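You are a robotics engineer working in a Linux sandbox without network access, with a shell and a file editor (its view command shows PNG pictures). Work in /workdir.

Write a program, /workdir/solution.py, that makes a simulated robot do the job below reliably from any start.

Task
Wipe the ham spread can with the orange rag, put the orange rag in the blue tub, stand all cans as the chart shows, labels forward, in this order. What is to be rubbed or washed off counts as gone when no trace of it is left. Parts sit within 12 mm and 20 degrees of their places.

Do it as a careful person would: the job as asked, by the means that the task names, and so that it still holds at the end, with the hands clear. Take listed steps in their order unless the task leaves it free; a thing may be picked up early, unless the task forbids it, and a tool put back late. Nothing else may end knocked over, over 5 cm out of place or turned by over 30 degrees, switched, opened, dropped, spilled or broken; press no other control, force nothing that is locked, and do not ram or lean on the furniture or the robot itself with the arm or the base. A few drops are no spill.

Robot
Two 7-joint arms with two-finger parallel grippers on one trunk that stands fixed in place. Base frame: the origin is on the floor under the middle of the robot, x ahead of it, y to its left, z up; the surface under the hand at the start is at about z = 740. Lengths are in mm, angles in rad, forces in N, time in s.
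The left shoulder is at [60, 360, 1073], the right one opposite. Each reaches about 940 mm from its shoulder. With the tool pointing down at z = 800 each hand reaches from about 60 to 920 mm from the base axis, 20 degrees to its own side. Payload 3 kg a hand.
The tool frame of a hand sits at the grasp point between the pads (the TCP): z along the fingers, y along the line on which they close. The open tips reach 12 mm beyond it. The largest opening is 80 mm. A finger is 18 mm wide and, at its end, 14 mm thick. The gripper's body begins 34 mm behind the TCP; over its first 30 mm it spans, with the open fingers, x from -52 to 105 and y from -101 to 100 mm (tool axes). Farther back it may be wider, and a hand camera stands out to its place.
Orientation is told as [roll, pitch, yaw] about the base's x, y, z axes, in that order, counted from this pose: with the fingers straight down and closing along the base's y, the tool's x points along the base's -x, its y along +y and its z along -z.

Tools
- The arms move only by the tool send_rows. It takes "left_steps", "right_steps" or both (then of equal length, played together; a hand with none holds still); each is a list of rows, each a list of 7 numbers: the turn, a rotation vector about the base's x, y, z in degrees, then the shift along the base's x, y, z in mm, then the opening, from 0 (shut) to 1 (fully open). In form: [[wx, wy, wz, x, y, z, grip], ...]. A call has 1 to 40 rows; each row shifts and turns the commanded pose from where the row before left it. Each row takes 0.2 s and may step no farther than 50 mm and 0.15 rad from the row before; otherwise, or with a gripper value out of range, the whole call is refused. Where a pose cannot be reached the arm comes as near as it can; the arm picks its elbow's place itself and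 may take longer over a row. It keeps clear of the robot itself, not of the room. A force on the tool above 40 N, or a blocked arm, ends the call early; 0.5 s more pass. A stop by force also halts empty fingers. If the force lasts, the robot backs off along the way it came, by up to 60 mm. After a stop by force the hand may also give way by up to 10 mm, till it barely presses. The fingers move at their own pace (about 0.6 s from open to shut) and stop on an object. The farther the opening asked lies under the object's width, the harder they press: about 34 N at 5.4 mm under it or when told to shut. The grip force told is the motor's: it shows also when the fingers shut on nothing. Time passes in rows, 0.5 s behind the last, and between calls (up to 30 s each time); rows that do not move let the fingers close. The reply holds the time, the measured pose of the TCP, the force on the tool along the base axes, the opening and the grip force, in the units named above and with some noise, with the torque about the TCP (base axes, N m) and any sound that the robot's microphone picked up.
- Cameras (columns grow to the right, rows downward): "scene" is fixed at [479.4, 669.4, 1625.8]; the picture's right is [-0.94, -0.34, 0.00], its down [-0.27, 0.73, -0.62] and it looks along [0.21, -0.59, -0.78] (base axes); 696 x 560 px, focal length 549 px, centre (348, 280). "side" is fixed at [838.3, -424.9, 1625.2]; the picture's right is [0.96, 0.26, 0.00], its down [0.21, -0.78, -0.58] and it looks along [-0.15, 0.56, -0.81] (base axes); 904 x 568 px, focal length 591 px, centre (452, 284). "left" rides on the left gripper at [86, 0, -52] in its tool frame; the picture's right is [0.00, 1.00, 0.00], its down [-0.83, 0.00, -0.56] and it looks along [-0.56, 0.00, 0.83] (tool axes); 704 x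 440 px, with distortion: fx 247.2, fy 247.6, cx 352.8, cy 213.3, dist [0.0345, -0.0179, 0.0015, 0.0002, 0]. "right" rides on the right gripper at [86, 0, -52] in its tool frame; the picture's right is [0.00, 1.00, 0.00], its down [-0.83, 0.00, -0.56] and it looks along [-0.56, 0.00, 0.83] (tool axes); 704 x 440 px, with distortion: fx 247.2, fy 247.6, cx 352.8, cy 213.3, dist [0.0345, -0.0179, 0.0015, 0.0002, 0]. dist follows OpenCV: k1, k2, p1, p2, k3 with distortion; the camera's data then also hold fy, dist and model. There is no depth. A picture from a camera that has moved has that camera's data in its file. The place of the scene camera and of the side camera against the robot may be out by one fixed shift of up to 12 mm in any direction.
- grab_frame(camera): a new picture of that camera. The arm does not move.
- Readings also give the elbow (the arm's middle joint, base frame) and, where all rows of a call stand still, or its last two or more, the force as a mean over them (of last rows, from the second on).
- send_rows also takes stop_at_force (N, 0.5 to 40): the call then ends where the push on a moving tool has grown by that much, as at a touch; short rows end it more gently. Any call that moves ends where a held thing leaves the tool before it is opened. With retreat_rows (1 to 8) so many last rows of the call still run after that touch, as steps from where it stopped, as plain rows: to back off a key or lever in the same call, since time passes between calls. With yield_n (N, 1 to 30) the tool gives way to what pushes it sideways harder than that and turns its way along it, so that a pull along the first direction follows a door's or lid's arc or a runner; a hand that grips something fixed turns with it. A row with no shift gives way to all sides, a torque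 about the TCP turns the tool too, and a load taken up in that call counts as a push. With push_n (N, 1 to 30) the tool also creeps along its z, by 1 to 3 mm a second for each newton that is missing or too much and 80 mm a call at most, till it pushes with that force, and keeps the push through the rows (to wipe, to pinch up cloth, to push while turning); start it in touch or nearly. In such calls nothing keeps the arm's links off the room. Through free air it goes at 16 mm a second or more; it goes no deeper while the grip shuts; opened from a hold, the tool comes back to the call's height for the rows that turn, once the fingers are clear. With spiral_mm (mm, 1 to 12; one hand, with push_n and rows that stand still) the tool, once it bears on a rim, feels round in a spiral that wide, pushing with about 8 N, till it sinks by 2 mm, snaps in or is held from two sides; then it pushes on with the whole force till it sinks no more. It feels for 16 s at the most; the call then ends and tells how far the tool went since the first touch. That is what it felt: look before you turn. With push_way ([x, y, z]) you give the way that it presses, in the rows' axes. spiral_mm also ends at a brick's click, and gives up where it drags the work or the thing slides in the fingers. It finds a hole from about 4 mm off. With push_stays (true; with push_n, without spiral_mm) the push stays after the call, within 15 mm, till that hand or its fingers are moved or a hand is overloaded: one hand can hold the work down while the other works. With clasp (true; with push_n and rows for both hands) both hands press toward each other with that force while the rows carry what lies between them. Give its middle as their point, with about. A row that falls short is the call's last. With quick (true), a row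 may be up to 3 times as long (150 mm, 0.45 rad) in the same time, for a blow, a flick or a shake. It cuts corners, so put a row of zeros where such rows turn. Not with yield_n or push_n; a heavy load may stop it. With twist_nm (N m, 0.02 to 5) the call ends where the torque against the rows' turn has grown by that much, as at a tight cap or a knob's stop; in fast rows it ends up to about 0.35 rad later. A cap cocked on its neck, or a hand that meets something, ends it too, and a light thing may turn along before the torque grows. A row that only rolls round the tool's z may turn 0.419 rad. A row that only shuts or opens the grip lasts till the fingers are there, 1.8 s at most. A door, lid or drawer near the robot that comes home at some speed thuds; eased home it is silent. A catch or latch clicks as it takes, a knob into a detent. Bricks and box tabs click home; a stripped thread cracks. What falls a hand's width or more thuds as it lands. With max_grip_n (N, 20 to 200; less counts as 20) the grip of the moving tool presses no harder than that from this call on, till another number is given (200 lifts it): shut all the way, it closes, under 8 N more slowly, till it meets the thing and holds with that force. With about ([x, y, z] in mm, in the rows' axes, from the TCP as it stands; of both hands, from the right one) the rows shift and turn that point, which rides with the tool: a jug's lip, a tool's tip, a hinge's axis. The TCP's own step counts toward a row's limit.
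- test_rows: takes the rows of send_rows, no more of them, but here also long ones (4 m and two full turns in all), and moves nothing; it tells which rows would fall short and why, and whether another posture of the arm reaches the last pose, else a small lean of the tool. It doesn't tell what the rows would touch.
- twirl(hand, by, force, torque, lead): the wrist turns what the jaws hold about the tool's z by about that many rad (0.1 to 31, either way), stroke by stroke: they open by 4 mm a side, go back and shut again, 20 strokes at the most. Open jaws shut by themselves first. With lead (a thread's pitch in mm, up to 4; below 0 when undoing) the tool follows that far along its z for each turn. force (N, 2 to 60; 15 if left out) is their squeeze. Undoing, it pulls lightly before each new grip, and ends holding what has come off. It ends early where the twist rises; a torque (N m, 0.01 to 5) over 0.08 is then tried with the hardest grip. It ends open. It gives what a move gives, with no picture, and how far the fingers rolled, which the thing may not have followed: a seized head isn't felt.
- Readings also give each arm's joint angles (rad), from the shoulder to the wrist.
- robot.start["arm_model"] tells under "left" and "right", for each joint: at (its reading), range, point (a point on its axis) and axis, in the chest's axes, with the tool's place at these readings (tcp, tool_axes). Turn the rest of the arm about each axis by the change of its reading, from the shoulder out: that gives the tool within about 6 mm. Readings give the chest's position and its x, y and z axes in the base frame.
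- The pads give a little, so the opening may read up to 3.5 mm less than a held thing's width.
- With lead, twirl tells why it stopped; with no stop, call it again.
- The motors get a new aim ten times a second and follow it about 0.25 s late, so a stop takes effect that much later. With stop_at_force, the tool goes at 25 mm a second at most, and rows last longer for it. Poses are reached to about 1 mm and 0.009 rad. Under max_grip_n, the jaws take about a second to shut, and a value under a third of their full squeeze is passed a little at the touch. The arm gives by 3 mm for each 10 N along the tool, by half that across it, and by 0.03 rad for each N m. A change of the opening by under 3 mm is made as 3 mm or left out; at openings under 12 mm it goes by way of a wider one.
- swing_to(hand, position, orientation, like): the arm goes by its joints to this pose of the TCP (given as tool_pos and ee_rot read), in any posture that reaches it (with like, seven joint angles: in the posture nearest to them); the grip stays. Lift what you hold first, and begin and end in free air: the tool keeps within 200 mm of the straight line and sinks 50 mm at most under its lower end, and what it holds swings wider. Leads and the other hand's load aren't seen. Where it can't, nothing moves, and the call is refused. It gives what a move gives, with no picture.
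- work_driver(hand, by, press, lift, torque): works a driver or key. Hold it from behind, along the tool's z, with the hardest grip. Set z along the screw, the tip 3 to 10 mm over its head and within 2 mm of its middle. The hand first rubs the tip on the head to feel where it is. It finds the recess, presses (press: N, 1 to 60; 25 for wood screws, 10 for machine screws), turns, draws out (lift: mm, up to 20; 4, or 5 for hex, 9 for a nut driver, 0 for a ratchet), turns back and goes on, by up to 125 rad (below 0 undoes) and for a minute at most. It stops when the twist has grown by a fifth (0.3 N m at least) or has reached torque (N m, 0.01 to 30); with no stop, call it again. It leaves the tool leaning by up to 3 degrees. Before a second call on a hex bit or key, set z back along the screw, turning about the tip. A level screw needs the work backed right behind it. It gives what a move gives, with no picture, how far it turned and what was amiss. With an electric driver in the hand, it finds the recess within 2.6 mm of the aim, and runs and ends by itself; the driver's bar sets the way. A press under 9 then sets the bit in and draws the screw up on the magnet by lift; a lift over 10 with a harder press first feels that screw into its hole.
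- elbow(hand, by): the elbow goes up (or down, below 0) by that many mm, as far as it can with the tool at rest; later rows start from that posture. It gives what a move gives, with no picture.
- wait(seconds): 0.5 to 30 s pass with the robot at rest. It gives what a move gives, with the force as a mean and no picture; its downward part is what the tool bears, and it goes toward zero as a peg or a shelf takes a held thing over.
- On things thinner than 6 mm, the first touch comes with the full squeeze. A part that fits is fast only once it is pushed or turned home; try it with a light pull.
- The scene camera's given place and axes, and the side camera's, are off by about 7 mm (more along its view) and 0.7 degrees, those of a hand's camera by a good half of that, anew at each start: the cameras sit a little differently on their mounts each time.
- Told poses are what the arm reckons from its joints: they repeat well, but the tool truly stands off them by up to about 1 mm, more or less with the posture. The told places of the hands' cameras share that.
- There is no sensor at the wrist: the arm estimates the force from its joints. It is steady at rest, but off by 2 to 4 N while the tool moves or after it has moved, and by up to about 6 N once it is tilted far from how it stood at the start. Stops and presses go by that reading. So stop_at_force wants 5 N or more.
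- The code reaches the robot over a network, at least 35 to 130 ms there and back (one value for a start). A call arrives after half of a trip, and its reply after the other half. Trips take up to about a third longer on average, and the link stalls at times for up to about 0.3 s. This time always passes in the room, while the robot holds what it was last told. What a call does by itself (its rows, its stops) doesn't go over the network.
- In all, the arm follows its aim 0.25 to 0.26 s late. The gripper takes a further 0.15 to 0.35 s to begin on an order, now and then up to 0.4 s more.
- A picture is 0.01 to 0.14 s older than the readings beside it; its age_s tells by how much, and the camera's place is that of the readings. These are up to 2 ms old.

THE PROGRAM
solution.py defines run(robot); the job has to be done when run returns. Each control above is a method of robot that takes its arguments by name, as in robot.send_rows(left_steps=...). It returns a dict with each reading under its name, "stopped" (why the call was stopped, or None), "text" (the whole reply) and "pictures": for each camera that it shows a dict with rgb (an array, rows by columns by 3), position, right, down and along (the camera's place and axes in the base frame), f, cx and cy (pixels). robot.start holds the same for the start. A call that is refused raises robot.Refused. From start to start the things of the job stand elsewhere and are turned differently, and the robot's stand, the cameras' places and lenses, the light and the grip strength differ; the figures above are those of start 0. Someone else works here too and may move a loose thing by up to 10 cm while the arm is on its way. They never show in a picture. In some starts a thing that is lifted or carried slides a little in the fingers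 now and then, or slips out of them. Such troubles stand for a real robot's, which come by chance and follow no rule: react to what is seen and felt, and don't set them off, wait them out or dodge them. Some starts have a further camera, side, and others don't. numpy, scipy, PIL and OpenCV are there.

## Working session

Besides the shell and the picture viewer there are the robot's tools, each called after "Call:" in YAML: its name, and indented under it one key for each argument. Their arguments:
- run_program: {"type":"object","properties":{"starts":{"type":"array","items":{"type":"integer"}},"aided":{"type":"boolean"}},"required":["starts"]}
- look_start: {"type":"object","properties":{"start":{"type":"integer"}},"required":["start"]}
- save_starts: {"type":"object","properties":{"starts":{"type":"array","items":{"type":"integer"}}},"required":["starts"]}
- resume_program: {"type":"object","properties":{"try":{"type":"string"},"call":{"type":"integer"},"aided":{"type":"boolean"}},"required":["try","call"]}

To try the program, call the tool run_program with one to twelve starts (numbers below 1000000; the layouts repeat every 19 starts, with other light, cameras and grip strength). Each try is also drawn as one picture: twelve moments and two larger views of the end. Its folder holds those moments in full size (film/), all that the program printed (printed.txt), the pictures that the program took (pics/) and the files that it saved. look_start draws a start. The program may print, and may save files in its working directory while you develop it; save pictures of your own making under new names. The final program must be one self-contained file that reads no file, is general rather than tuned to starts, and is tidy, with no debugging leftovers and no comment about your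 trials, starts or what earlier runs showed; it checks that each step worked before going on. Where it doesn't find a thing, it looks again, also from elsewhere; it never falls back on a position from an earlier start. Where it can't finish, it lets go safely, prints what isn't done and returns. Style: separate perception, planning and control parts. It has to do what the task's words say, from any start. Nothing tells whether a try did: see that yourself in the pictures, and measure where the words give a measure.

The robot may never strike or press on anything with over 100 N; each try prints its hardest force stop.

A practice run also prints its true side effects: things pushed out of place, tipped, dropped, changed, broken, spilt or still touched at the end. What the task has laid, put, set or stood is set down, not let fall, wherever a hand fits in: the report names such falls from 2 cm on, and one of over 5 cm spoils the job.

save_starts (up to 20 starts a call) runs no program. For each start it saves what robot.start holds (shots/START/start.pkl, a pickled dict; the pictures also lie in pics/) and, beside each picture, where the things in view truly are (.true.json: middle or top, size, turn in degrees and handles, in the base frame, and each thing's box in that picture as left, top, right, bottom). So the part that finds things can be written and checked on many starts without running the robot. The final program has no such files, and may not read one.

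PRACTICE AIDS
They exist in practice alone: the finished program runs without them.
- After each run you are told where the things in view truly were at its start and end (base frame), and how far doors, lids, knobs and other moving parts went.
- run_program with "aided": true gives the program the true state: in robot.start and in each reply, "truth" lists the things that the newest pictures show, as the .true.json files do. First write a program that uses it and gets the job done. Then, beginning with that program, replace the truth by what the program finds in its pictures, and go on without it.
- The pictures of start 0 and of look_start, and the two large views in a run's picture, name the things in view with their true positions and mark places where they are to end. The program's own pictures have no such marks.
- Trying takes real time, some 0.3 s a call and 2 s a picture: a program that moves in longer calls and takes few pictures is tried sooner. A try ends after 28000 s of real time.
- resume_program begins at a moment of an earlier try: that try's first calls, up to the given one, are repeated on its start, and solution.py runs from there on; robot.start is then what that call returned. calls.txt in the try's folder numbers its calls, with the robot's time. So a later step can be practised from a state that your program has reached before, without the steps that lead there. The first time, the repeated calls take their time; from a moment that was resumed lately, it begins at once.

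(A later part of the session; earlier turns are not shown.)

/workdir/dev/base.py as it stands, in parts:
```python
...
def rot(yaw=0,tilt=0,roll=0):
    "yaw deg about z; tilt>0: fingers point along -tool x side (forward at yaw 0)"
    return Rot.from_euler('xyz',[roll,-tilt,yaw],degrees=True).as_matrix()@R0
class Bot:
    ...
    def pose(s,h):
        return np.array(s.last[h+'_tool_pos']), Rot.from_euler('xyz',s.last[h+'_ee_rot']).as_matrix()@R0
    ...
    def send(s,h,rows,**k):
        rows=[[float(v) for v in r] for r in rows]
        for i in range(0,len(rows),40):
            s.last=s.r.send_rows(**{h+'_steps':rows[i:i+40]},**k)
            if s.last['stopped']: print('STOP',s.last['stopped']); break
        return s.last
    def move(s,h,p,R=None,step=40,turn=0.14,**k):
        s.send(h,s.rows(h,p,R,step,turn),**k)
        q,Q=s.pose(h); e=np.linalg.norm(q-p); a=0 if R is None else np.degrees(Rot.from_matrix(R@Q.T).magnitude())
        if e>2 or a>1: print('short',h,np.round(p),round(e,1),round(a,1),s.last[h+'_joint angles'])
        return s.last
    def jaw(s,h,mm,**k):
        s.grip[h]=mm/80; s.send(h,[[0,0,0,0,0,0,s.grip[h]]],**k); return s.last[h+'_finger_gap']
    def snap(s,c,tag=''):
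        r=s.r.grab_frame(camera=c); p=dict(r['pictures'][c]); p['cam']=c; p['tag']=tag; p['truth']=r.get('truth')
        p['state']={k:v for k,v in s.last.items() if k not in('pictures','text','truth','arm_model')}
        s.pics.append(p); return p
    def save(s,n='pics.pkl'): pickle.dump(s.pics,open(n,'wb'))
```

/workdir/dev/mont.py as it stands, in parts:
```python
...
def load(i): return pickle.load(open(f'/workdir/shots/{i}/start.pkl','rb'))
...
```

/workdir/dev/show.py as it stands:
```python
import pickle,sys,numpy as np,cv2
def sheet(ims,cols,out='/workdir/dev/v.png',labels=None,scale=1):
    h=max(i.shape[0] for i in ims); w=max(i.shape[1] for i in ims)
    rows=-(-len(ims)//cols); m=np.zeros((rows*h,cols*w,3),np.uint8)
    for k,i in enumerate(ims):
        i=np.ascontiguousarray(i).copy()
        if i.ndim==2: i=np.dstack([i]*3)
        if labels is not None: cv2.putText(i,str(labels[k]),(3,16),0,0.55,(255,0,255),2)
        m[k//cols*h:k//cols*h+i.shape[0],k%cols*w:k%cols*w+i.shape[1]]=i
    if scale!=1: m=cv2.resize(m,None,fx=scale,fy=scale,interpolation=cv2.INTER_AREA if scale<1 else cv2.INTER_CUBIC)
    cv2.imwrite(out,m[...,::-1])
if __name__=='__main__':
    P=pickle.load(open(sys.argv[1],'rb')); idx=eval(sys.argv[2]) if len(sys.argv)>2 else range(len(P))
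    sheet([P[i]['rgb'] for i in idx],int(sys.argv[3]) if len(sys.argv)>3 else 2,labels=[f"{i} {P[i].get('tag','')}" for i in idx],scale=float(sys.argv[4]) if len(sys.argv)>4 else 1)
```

View /workdir/dev/v.png

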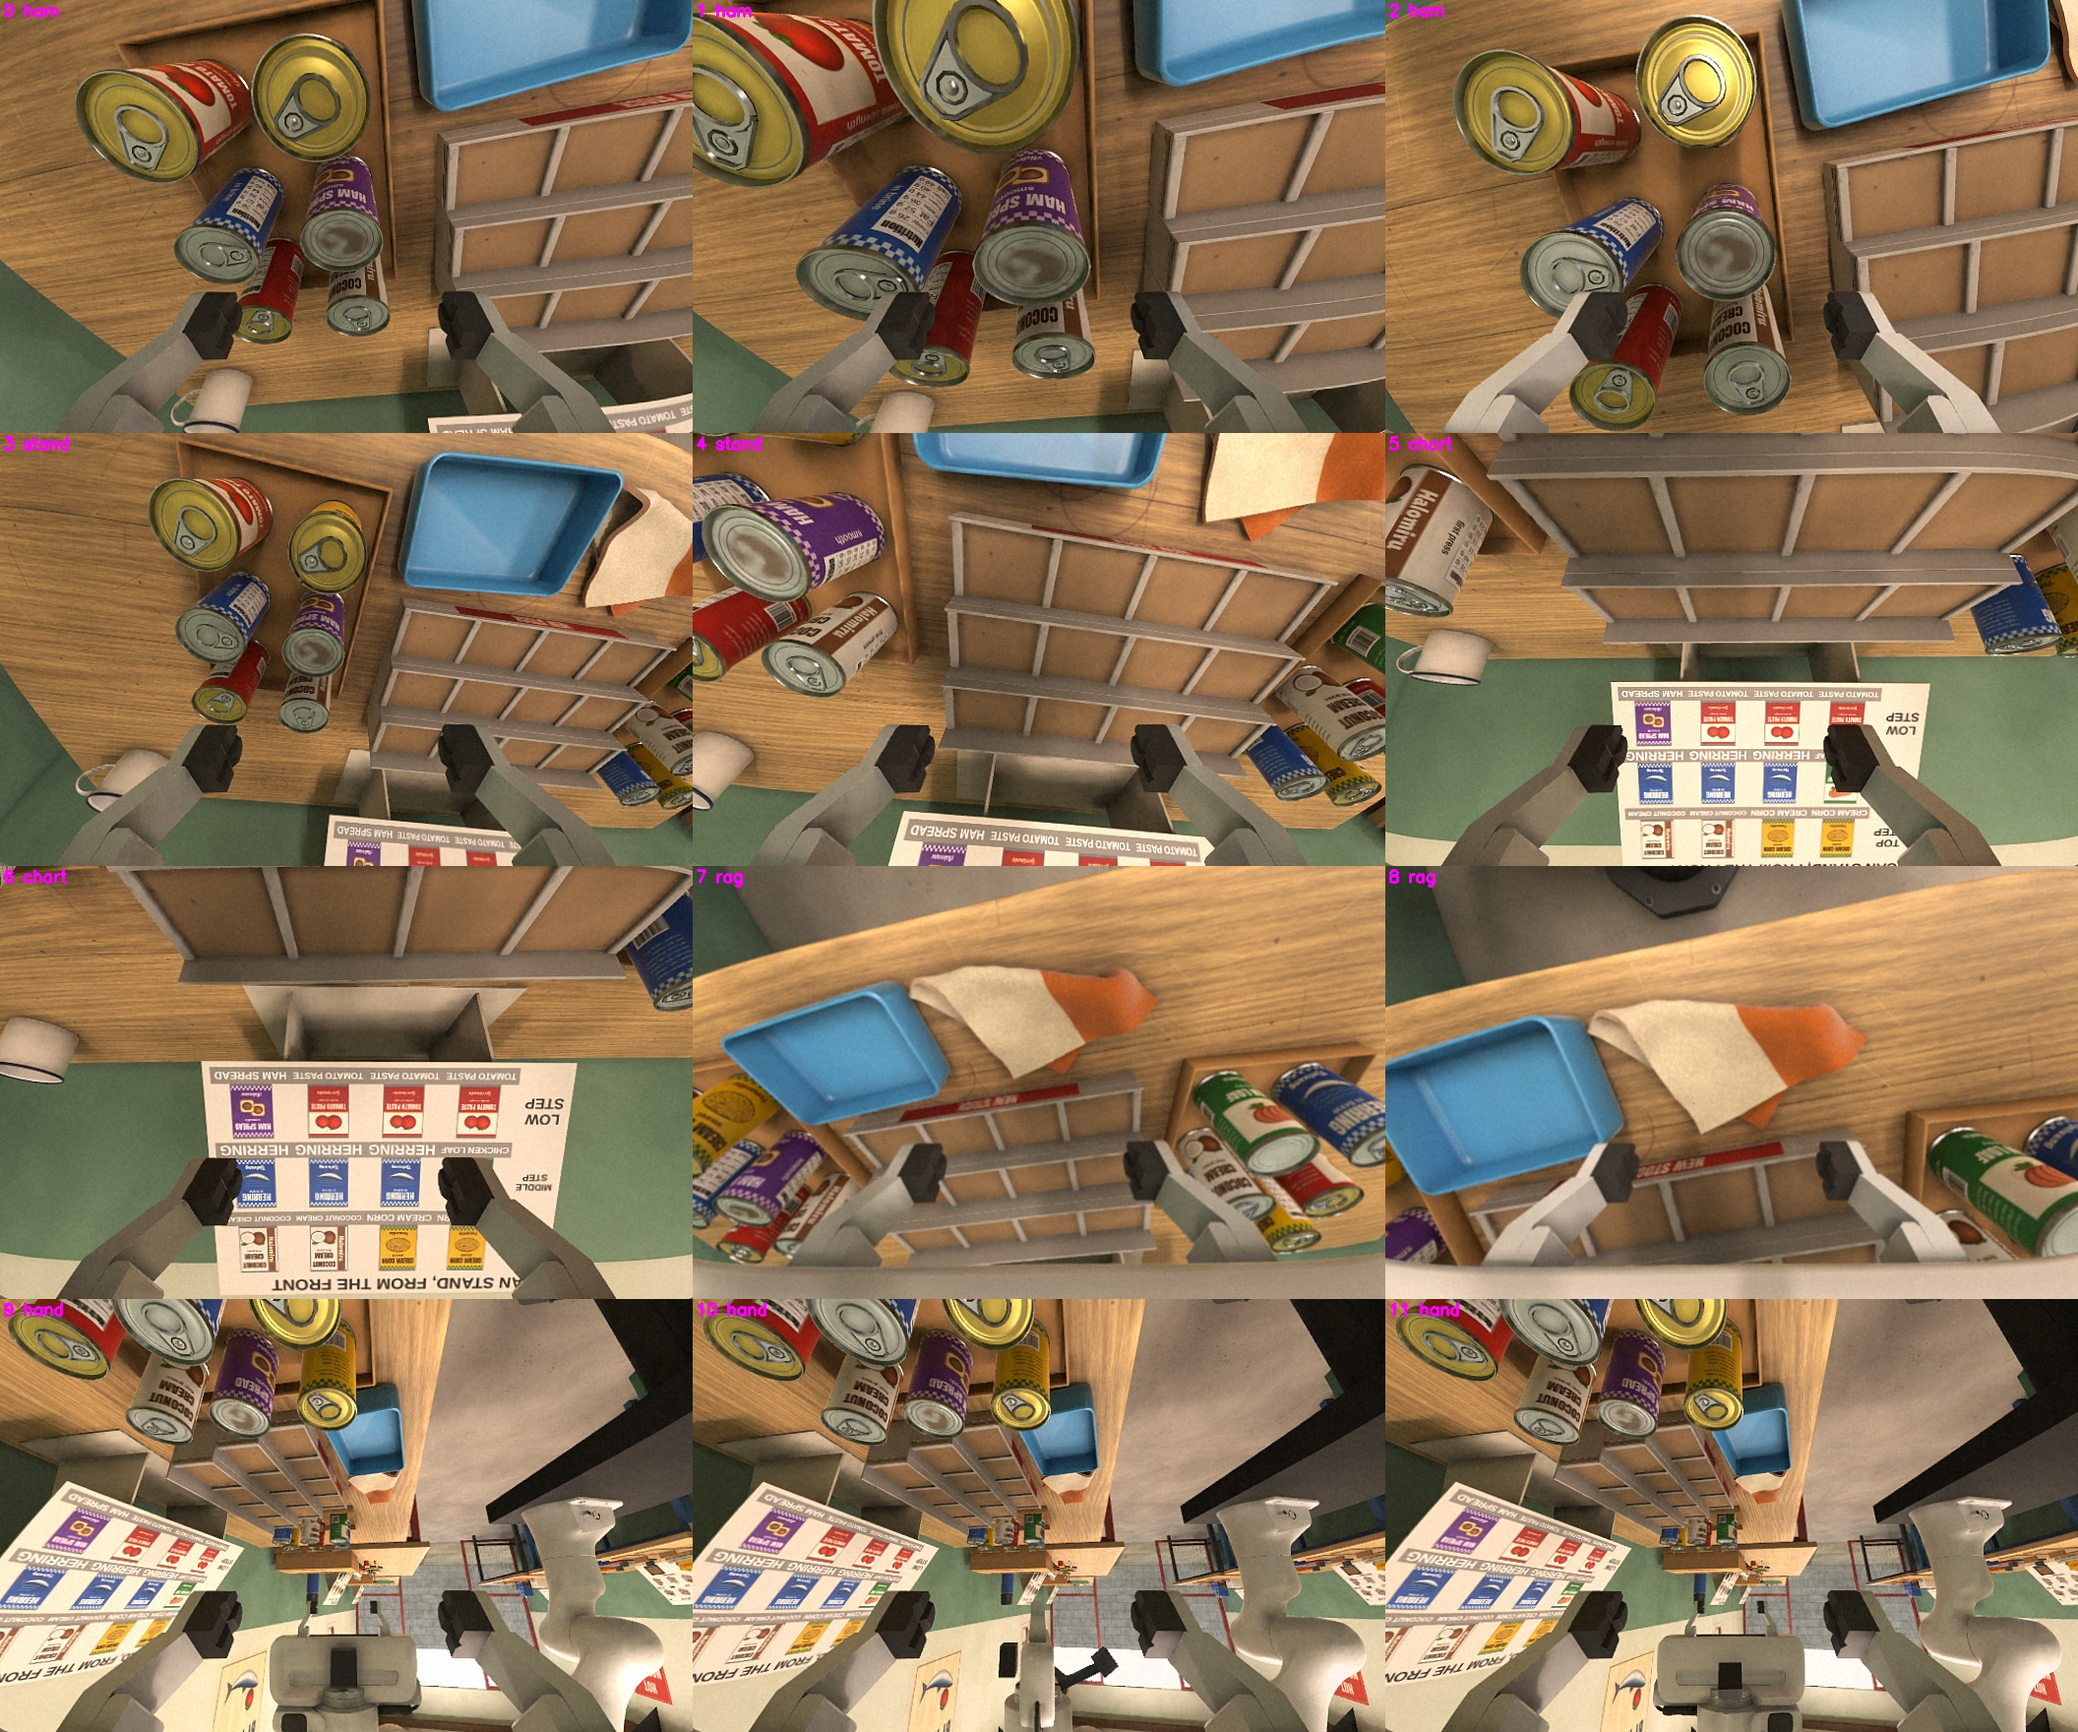

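```bash
cd /workdir; cat > dev/x2.py <<'E'
def tr(r,name): 
    return [{k:v for k,v in t.items() if k in('centre','yaw','tilt','top_z','own_corners','lies_open')} for t in r['truth'] if t['name']==name]
def st(b,h,tag=''):
    r=b.last; print(tag,r['time_s'],r[h+'_tool_pos'],'F',r[h+'_ft_force'],'gap',r[h+'_finger_gap'],r[h+'_grasp_force'],r['stopped'],[l for l in r['text'].split('\n') if not l.startswith(('left','right','chest','time'))])
def run(robot):
    b=Bot(robot)
    T=robot.start['truth']
    c=np.array([t for t in T if t['name']=='ham spread can'][0]['centre'])
    g=np.array([t for t in T if t['name']=='orange rag'][0]['centre'])
    b.move('left',[500,420,1000],rot(-60,20))
    h='right'
    b.move(h,[g[0]+8,g[1]-10,950],rot(15)); b.jaw(h,60)
    b.move(h,[g[0]+8,g[1]-10,785],rot(15)); st(b,h)
    b.move(h,[g[0]+8,g[1]-10,745],None,step=5,stop_at_force=6); st(b,h,'touch'); b.snap(h,'touch')
    b.grip[h]=0; b.send(h,[[0,0,0,0,0,0,0]]*5,push_n=4); st(b,h,'pinch'); b.snap(h,'pinch')
    b.move(h,[g[0]+8,g[1]-10,960],None,step=25); st(b,h,'lift'); b.snap(h,'lift'); b.snap('left','lift'); print(tr(b.snap('side'),'orange rag'))
    b.move(h,[c[0],c[1],980],rot(0),step=25); b.snap('side')
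    b.move(h,[c[0],c[1],875],rot(0),step=15); st(b,h); b.snap('side'); b.snap(h)
    b.move(h,[c[0],c[1],840],None,step=4,stop_at_force=5); st(b,h,'touch'); p=b.snap('side'); b.snap(h); print(tr(p,'ham spread can'),tr(p,'orange rag'))
    for k in range(2):
        a=np.linspace(0,4*np.pi,33); r=12*np.minimum(1,np.minimum(a,4*np.pi-a)/1.5); P=np.c_[r*np.cos(a),r*np.sin(a)]
        b.send(h,[[0,0,0,*d,0,0] for d in np.diff(P,axis=0)],push_n=4); st(b,h,'rub'); p=b.snap('side'); print(tr(p,'ham spread can'))
    b.move(h,[c[0],c[1],1000],None,step=25); b.snap('side'); 
    b.move(h,[c[0]-150,c[1]-200,1000],None,step=25); b.snap('side')
    b.move('left',[680,20,950],rot(-45,15)); b.snap('left')
    b.save()
E
cat dev/base.py dev/x2.py > solution.py
```

```text
(no output)
```

Call:
run_program:
  starts: [0]
  aided: true

```text
start 0: the program ran to its end; ended at 46 s after 30 calls; force stops 0; side effects: shed rag is still touched; picture: runs/003_start0/film.png
truly, at the start (base frame, mm): ham spread can middle [747.0, -111.0, 788.0], turned -66.0 degrees; orange rag middle [578.0, 182.0, 750.0], its own corners [[566.0, 286.0, 749.0], [642.0, 209.0, 743.0], [561.0, 75.0, 750.0], [645.0, 158.0, 752.0]], 54% lying open; rag tub top [614.0, 9.0, 744.0], turned -75.0 degrees; cream corn can middle [824.0, 480.0, 788.0], turned 26.0 degrees; tomato paste can middle [742.0, 471.0, 788.0], turned -154.0 degrees; herring can middle [659.0, 462.0, 788.0], turned -49.0 degrees; herring can middle [833.0, 397.0, 788.0], turned -129.0 degrees; coconut cream can middle [751.0, 388.0, 788.0], turned -69.0 degrees; chicken loaf can middle [668.0, 379.0, 788.0], turned -104.0 degrees; coconut cream can middle [829.0, -99.0, 788.0], turned -71.0 degrees;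 cream corn can middle [665.0, -124.0, 788.0], turned -141.0 degrees; tomato paste can middle [842.0, -182.0, 788.0], turned 69.0 degrees; herring can middle [760.0, -195.0, 788.0], turned -1.0 degrees; tomato paste can middle [678.0, -207.0, 788.0], turned -116.0 degrees; right delivery tray middle [753.0, -153.0, 751.0], turned -81.0 degrees; blue tub middle [614.0, 9.0, 760.0], turned -75.0 degrees
truly, at the end (base frame, mm): ham spread can middle [747.0, -112.0, 788.0], turned -66.0 degrees; orange rag middle [586.0, -313.0, 949.0], its own corners [[636.0, -301.0, 898.0], [551.0, -301.0, 864.0], [593.0, -375.0, 922.0], [649.0, -325.0, 985.0]], 27% lying open; rag tub top [614.0, 9.0, 744.0], turned -75.0 degrees; cream corn can middle [824.0, 480.0, 788.0], turned 26.0 degrees; tomato paste can middle [742.0, 471.0, 788.0], turned -154.0 degrees; herring can middle [659.0, 462.0, 788.0], turned -49.0 degrees; herring can middle [833.0, 397.0, 788.0], turned -129.0 degrees; coconut cream can middle [751.0, 388.0, 788.0], turned -69.0 degrees; chicken loaf can middle [668.0, 379.0, 788.0], turned -104.0 degrees; coconut cream can middle [829.0, -99.0, 788.0], turned -71.0 degrees; cream corn can middle [665.0, -124.0, 788.0], turned -141.0 degrees; tomato paste can middle [842.0, -182.0, 788.0], turned 69.0 degrees; herring can middle [760.0, -194.0, 788.0], turned -1.0 degrees; tomato paste can middle [678.0, -207.0, 788.0], turned -116.0 degrees; blue tub middle [614.0, 9.0, 760.0], turned -75.0 degrees; right delivery tray middle [753.0, -153.0, 751.0], turned -81.0 degrees
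 7.7 [585.5, 171.7, 784.6] F [1.2, -0.5, 0.3] gap 60.1 0.0 None []
STOP stopped in row 7 (right hand): the force on the tool changed by as much as was asked; the commanded pose now lies on the row's line, as far along as the tool got
short right [586. 172. 745.] 15.1 0 [0.668, 1.075, 0.178, 1.211, -0.209, 0.874, 0.628]
touch 9.8 [587.0, 172.9, 760.0] F [0.9, -0.5, 1.9] gap 60.1 0.2 stopped in row 7 (right hand): the force on the tool changed by as much as was asked; the commanded pose now lies on the row's line, as far along as the tool got ["stopped in row 7 (right hand): the force on the tool changed by as much as was asked; the commanded pose now lies on the row's line, as far along as the tool got"]
pinch 13.4 [586.6, 172.1, 759.8] F [0.8, 0.8, 4.6] gap 4.7 34.7 None []
short right [586. 172. 960.] 2.7 0 [0.651, 0.757, 0.209, 1.25, -0.166, 1.148, 0.607]
lift 15.8 [585.1, 171.6, 957.5] F [0.8, 0.0, -1.3] gap 4.7 33.6 None []
[{'centre': [576.0, 167.0, 907.0], 'top_z': 968.0, 'own_corners': [[619.0, 198.0, 857.0], [548.0, 172.0, 818.0], [591.0, 99.0, 883.0], [639.0, 174.0, 941.0]], 'lies_open': 0.25}]
 21.6 [745.8, -111.6, 874.1] F [0.4, -0.8, -0.8] gap 4.7 33.8 None []
STOP stopped in row 9 (right hand): the force on the tool changed by as much as was asked; the commanded pose now lies on the row's line, as far along as the tool got
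short right [ 747. -111.  840.] 9.0 0 [0.284, 0.829, 0.082, 1.403, -0.072, 0.906, 0.389]
touch 24.2 [747.7, -110.9, 849.0] F [-0.6, -0.2, 1.0] gap 4.7 34.2 stopped in row 9 (right hand): the force on the tool changed by as much as was asked; the commanded pose now lies on the row's line, as far along as the tool got ["stopped in row 9 (right hand): the force on the tool changed by as much as was asked; the commanded pose now lies on the row's line, as far along as the tool got"]
[{'centre': [747.0, -111.0, 788.0], 'yaw': -66.0, 'tilt': 0}] [{'centre': [732.0, -111.0, 811.0], 'top_z': 861.0, 'own_corners': [[785.0, -66.0, 776.0], [718.0, -102.0, 747.0], [728.0, -169.0, 777.0], [793.0, -137.0, 846.0]], 'lies_open': 0.36}]
rub 31.3 [747.4, -111.4, 848.6] F [1.4, -0.9, 3.7] gap 4.7 33.7 None []
[{'centre': [747.0, -111.0, 788.0], 'yaw': -66.0, 'tilt': 0}]
rub 38.3 [748.2, -111.8, 848.5] F [1.4, -0.1, 5.0] gap 4.7 34.2 None []
[{'centre': [747.0, -112.0, 788.0], 'yaw': -66.0, 'tilt': 0}]
short right [ 747. -111. 1000.] 3.6 0 [0.286, 0.642, 0.086, 1.33, -0.052, 1.169, 0.379]
```

```bash
cd /workdir; cat > /tmp/v.py <<'E'
import sys; sys.path.insert(0,'dev')
from show import *
P=pickle.load(open('runs/003_start0/pics.pkl','rb'))
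ims=[]
for i in [1,2,3,4,6,8,9,11,13,14]:
    im=P[i]['rgb']
    if P[i]['cam']=='side': im=cv2.resize(im[170:568,150:787],(704,440))
    ims.append(im)
ims.append(cv2.resize(P[14]['rgb'][130:350,176:528],(704,440),interpolation=cv2.INTER_CUBIC))
ims.append(cv2.resize(P[13]['rgb'][380:480,370:530],(704,440),interpolation=cv2.INTER_CUBIC))
sheet(ims,3,labels=[1,2,3,4,6,8,9,11,13,14,'z','z'],scale=0.85)
E
python3 /tmp/v.py
```

```text
(no output)
```

View /workdir/dev/v.png

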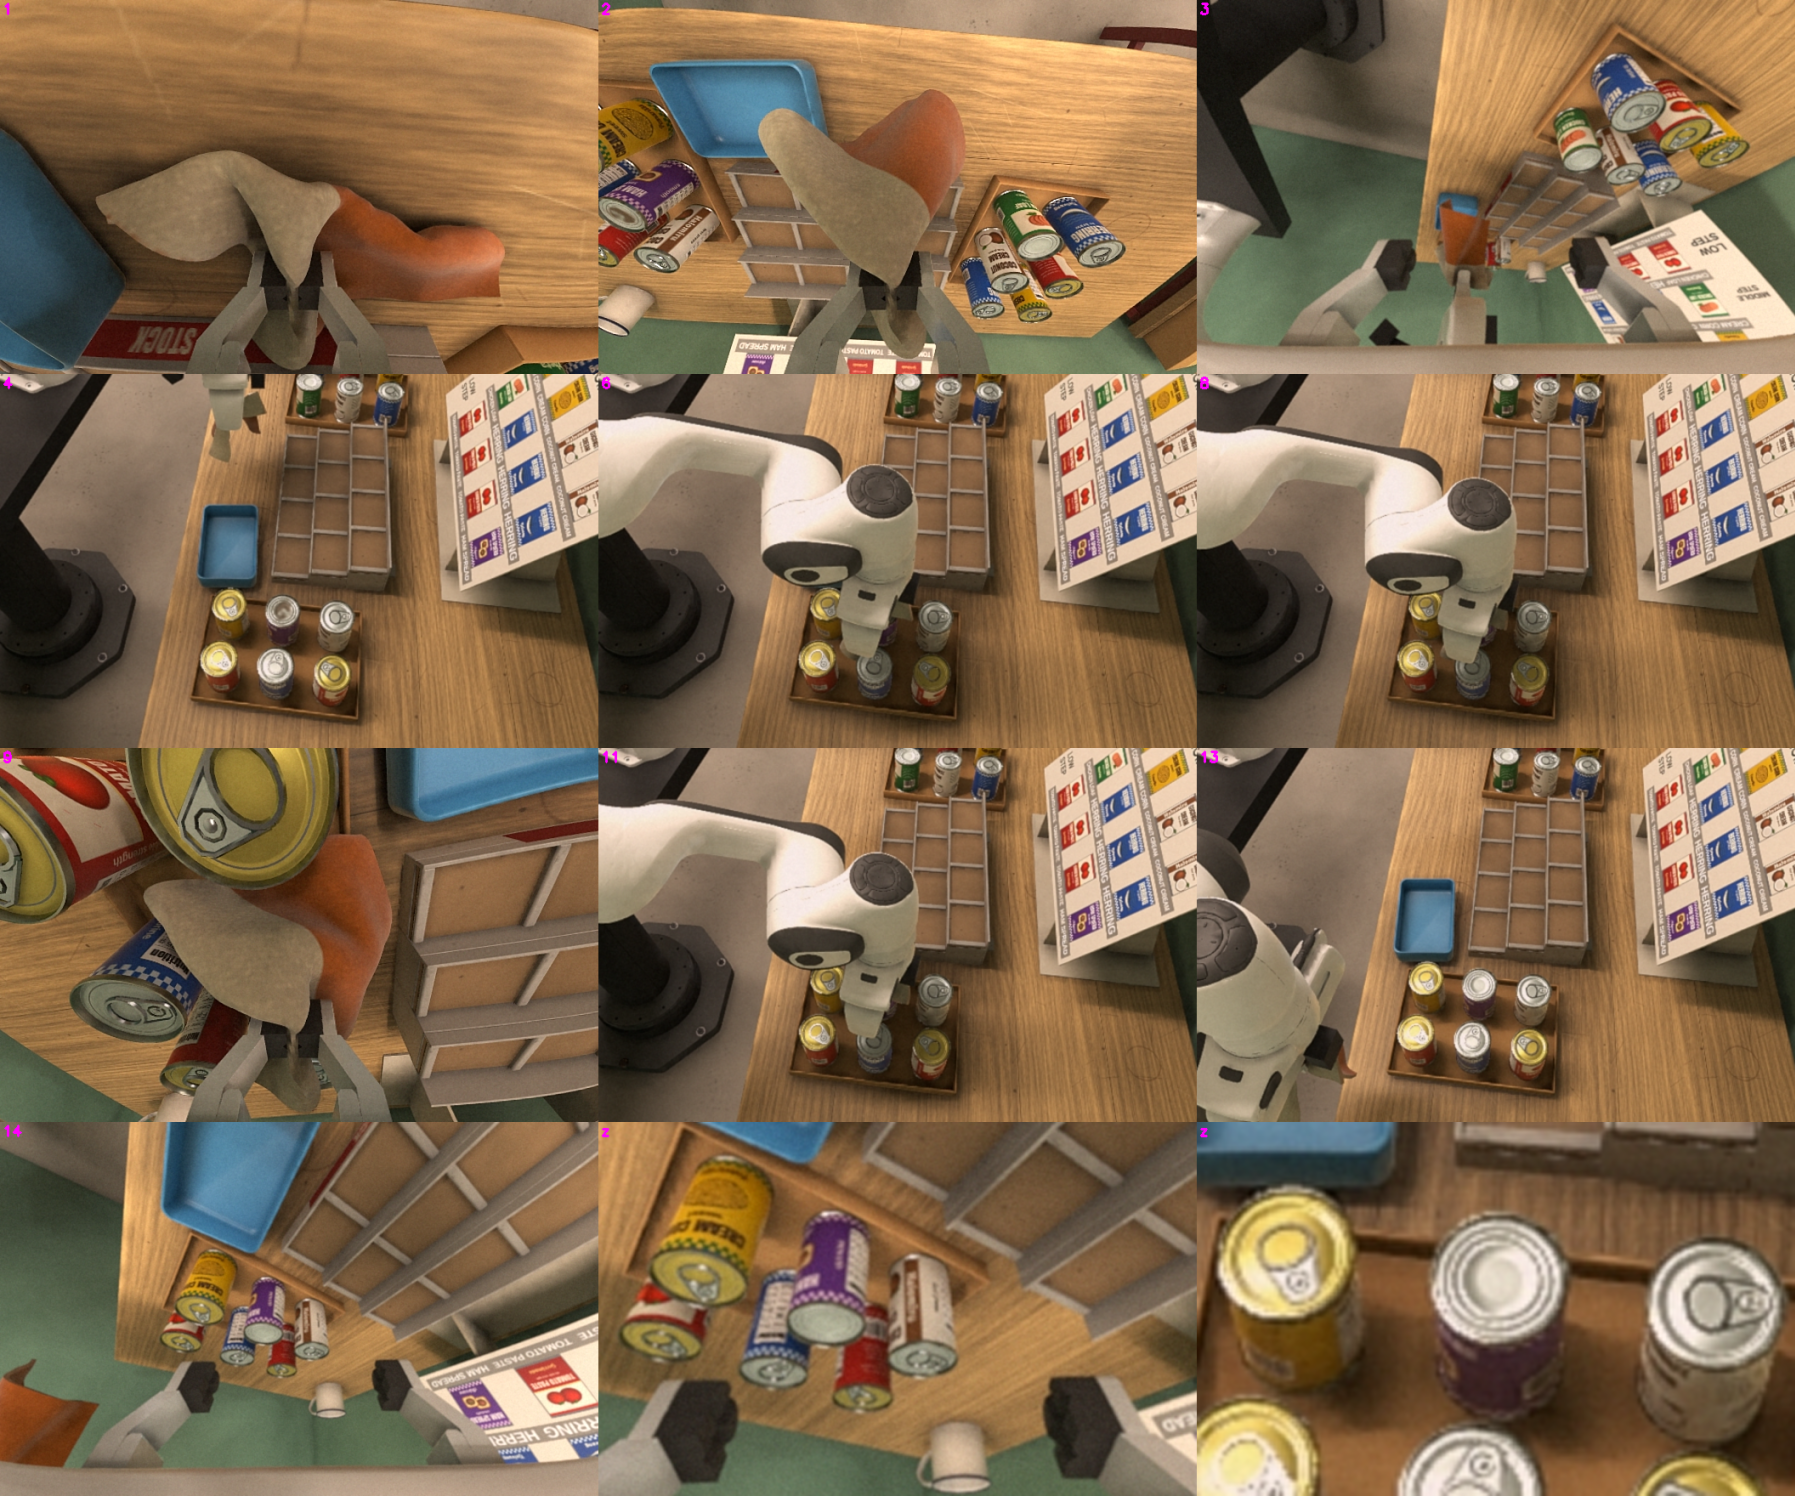

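```bash
cd /workdir; cat > dev/x3.py <<'E'
def go(b,h,p,yaw,tilt,step=40):
    p0,R=b.pose(h); y0,t0=b.yt[h]
    n=int(max(2,np.ceil(1.3*np.linalg.norm(np.array(p)-p0)/step),np.ceil(1.3*np.hypot(yaw-y0,tilt-t0)/8)))
    s=np.linspace(0,1,n+1); s=0.6*s+0.4*(1-np.cos(np.pi*s))/2
    rows=[]; pp=p0
    for u in s[1:]:
        q=p0+(np.array(p)-p0)*u; Q=rot(y0+(yaw-y0)*u,t0+(tilt-t0)*u)
        rows.append([*np.degrees(Rot.from_matrix(Q@R.T).as_rotvec()),*(q-pp),b.grip[h]]); pp=q; R=Q
    rows.append([0,0,0,0,0,0,b.grip[h]])
    b.send(h,rows); b.yt[h]=(yaw,tilt)
    q,Q=b.pose(h); e=np.linalg.norm(q-p); a=np.degrees(Rot.from_matrix(rot(yaw,tilt)@Q.T).magnitude())
    if e>1.5 or a>1: print('short',h,np.round(p),yaw,tilt,round(e,1),round(a,1),b.last[h+'_joint angles'])
SURVEY=[((560,250,1010),0,0),((620,380,980),-40,15),((700,330,1000),-100,0),((690,200,1000),-175,-15),((680,40,980),-45,10),((640,120,970),30,-10),((690,160,1000),85,0)]
def survey(b):
    b.yt={'left':(0,0),'right':(0,0)}
    for h in('left','right'):
        p=dict(b.r.start['pictures'][h]); p.update(cam=h,tag='start',truth=b.r.start.get('truth'),state={k:v for k,v in b.last.items() if k not in('pictures','text','truth')}); b.pics.append(p)
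    go(b,'right',(450,-420,1080),0,0)
    for h,s in(('left',1),('right',-1)):
        for p,y,t in SURVEY:
            go(b,h,(p[0],s*p[1],p[2]),s*y,t); b.snap(h,'survey')
        go(b,h,(450,s*420,1080),0,0)
    b.snap('scene','survey')
E
cat > dev/x4.py <<'E'
def run(robot):
    b=Bot(robot); survey(b)
    T=robot.start['truth']
    def near(p): return min([t for t in T if t['name'].endswith('can')],key=lambda t:np.hypot(t['centre'][0]-p[0],t['centre'][1]-p[1]))
    for h,spot,L in(('right',(660,-420),[(665,-124),(678,-207),(747,-111)]),('left',(620,630),[(659,462),(668,379),(751,388)])):
        s=1 if h=='left' else -1
        for p in L:
            t=near(p); c=t['centre']
            go(b,h,(c[0],c[1],940),0,0); b.jaw(h,68); go(b,h,(c[0],c[1],814),0,0,25)
            print(t['name'],b.jaw(h,0),b.last[h+'_grasp_force'],b.last[h+'_ft_force']); b.snap(h,'held'); 
            go(b,h,(c[0],c[1],930),0,0,25); print(robot.wait(seconds=0.5)[h+'_ft_force']); go(b,h,(*spot,930),0,0); b.snap(h,'held'); go(b,h,(*spot,816),0,0,25)
            b.move(h,(*spot,805),None,step=3,stop_at_force=5); print(b.last[h+'_tool_pos']); b.jaw(h,80)
            go(b,h,(*spot,850),0,0); go(b,h,(*spot,850),s*100,0)
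            for y in range(100,-190,-40):
                go(b,h,(*spot,842),s*y,15); b.snap(h,'orbit '+t['name'])
            go(b,h,(*spot,850),0,0); go(b,h,(*spot,810),0,0); b.jaw(h,0)
            go(b,h,(*spot,930),0,0,25); go(b,h,(c[0],c[1],930),0,0); go(b,h,(c[0],c[1],820),0,0,25)
            b.move(h,(c[0],c[1],805),None,step=3,stop_at_force=5); b.jaw(h,68); go(b,h,(c[0],c[1],940),0,0)
        go(b,h,(450,s*420,1080),0,0)
    b.save()
E
cat dev/base.py dev/x3.py dev/x4.py > solution.py
```

```text
(no output)
```

Call:
run_program:
  starts: [0]
  aided: true

```text
start 0: the program ran to its end; ended at 423 s after 268 calls; force stops 0; side effects: none; picture: runs/004_start0/film.png
truly, at the start (base frame, mm): ham spread can middle [747.0, -111.0, 788.0], turned -66.0 degrees; orange rag middle [578.0, 182.0, 750.0], its own corners [[566.0, 286.0, 749.0], [642.0, 209.0, 743.0], [561.0, 75.0, 750.0], [645.0, 158.0, 752.0]], 54% lying open; rag tub top [614.0, 9.0, 744.0], turned -75.0 degrees; cream corn can middle [824.0, 480.0, 788.0], turned 26.0 degrees; tomato paste can middle [742.0, 471.0, 788.0], turned -154.0 degrees; herring can middle [659.0, 462.0, 788.0], turned -49.0 degrees; herring can middle [833.0, 397.0, 788.0], turned -129.0 degrees; coconut cream can middle [751.0, 388.0, 788.0], turned -69.0 degrees; chicken loaf can middle [668.0, 379.0, 788.0], turned -104.0 degrees; coconut cream can middle [829.0, -99.0, 788.0], turned -71.0 degrees; cream corn can middle [665.0, -124.0, 788.0], turned -141.0 degrees; tomato paste can middle [842.0, -182.0, 788.0], turned 69.0 degrees; herring can middle [760.0, -195.0, 788.0], turned -1.0 degrees; tomato paste can middle [678.0, -207.0, 788.0], turned -116.0 degrees; right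 delivery tray middle [753.0, -153.0, 751.0], turned -81.0 degrees; blue tub middle [614.0, 9.0, 760.0], turned -75.0 degrees
truly, at the end (base frame, mm): ham spread can middle [748.0, -111.0, 788.0], turned -67.0 degrees; orange rag middle [578.0, 182.0, 750.0], its own corners [[566.0, 286.0, 749.0], [642.0, 209.0, 743.0], [561.0, 75.0, 750.0], [645.0, 158.0, 752.0]], 54% lying open; rag tub top [614.0, 9.0, 744.0], turned -75.0 degrees; cream corn can middle [824.0, 480.0, 788.0], turned 26.0 degrees; tomato paste can middle [742.0, 472.0, 788.0], turned -154.0 degrees; herring can middle [659.0, 463.0, 788.0], turned -49.0 degrees; herring can middle [833.0, 397.0, 788.0], turned -129.0 degrees; coconut cream can middle [751.0, 390.0, 788.0], turned -69.0 degrees; chicken loaf can middle [669.0, 379.0, 788.0], turned -104.0 degrees; coconut cream can middle [829.0, -99.0, 788.0], turned -71.0 degrees; cream corn can middle [666.0, -124.0, 788.0], turned -142.0 degrees; tomato paste can middle [842.0, -182.0, 788.0], turned 69.0 degrees; herring can middle [760.0, -195.0, 788.0], turned -1.0 degrees; tomato paste can middle [678.0, -207.0, 788.0], turned -116.0 degrees; left delivery tray middle [746.0, 430.0, 751.0], turned -84.0 degrees
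mmanded pose now lies on the row's line, as far along as the tool got
short right [ 678. -207.  805.] 9.5 0 [0.056, 0.641, 0.194, 1.868, -0.194, 0.649, 0.365]
ham spread can 53.3 34.3 [0.7, -1.1, -1.2]
[1.0, -0.6, -2.3]
STOP stopped in row 4 (right hand): the force on the tool changed by as much as was asked; the commanded pose now lies on the row's line, as far along as the tool got
short right [ 660 -420  805] 4.8 0 [-0.218, 0.569, 0.117, 2.004, -0.12, 0.578, -0.019]
[660.2, -420.1, 809.8]
STOP stopped in row 5 (right hand): the force on the tool changed by as much as was asked; the commanded pose now lies on the row's line, as far along as the tool got
short right [ 747. -111.  805.] 9.1 0 [0.023, 0.951, 0.436, 1.37, -0.442, 0.918, 0.567]
herring can 53.3 33.2 [-0.6, 0.0, -1.1]
[-0.1, 1.8, -2.2]
STOP stopped in row 4 (left hand): the force on the tool changed by as much as was asked; the commanded pose now lies on the row's line, as far along as the tool got
short left [620 630 805] 5.3 0 [0.054, 0.691, -0.52, 1.908, 0.531, 0.682, -0.782]
[620.3, 629.7, 810.3]
STOP stopped in row 4 (left hand): the force on the tool changed by as much as was asked; the commanded pose now lies on the row's line, as far along as the tool got
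short left [659. 462. 805.] 9.4 0 [0.178, 0.6, -0.347, 1.981, 0.333, 0.616, -0.389]
chicken loaf can 53.6 34.3 [0.1, -0.1, 1.1]
[-1.1, -0.4, -1.8]
STOP stopped in row 4 (left hand): the force on the tool changed by as much as was asked; the commanded pose now lies on the row's line, as far along as the tool got
short left [620 630 805] 5.2 0 [-0.084, 0.646, -0.372, 1.92, 0.382, 0.644, -0.7]
[620.0, 629.4, 810.2]
STOP stopped in row 5 (left hand): the force on the tool changed by as much as was asked; the commanded pose now lies on the row's line, as far along as the tool got
short left [668. 379. 805.] 9.3 0 [0.042, 0.569, -0.072, 1.984, 0.066, 0.59, -0.07]
coconut cream can 53.3 34.4 [-0.9, -0.2, -0.4]
[-0.8, -1.0, -2.0]
STOP stopped in row 4 (left hand): the force on the tool changed by as much as was asked; the commanded pose now lies on the row's line, as far along as the tool got
short left [620 630 805] 5.4 0 [-0.314, 0.611, -0.136, 1.929, 0.136, 0.607, -0.538]
[620.9, 630.2, 810.3]
STOP stopped in row 4 (left hand): the force on the tool changed by as much as was asked; the commanded pose now lies on the row's line, as far along as the tool got
short left [751. 388. 805.] 8.7 0 [-0.232, 0.789, 0.223, 1.6, -0.227, 0.784, 0.089]
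```

```bash
cd /workdir; grep short runs/004_start0/printed.txt | grep -v "805" | head -20; python3 dev/show.py runs/004_start0/pics.pkl "list(range(2,16))+[17,18,19,22,27,28]" 4 0.7
```

```text
(no output)
```

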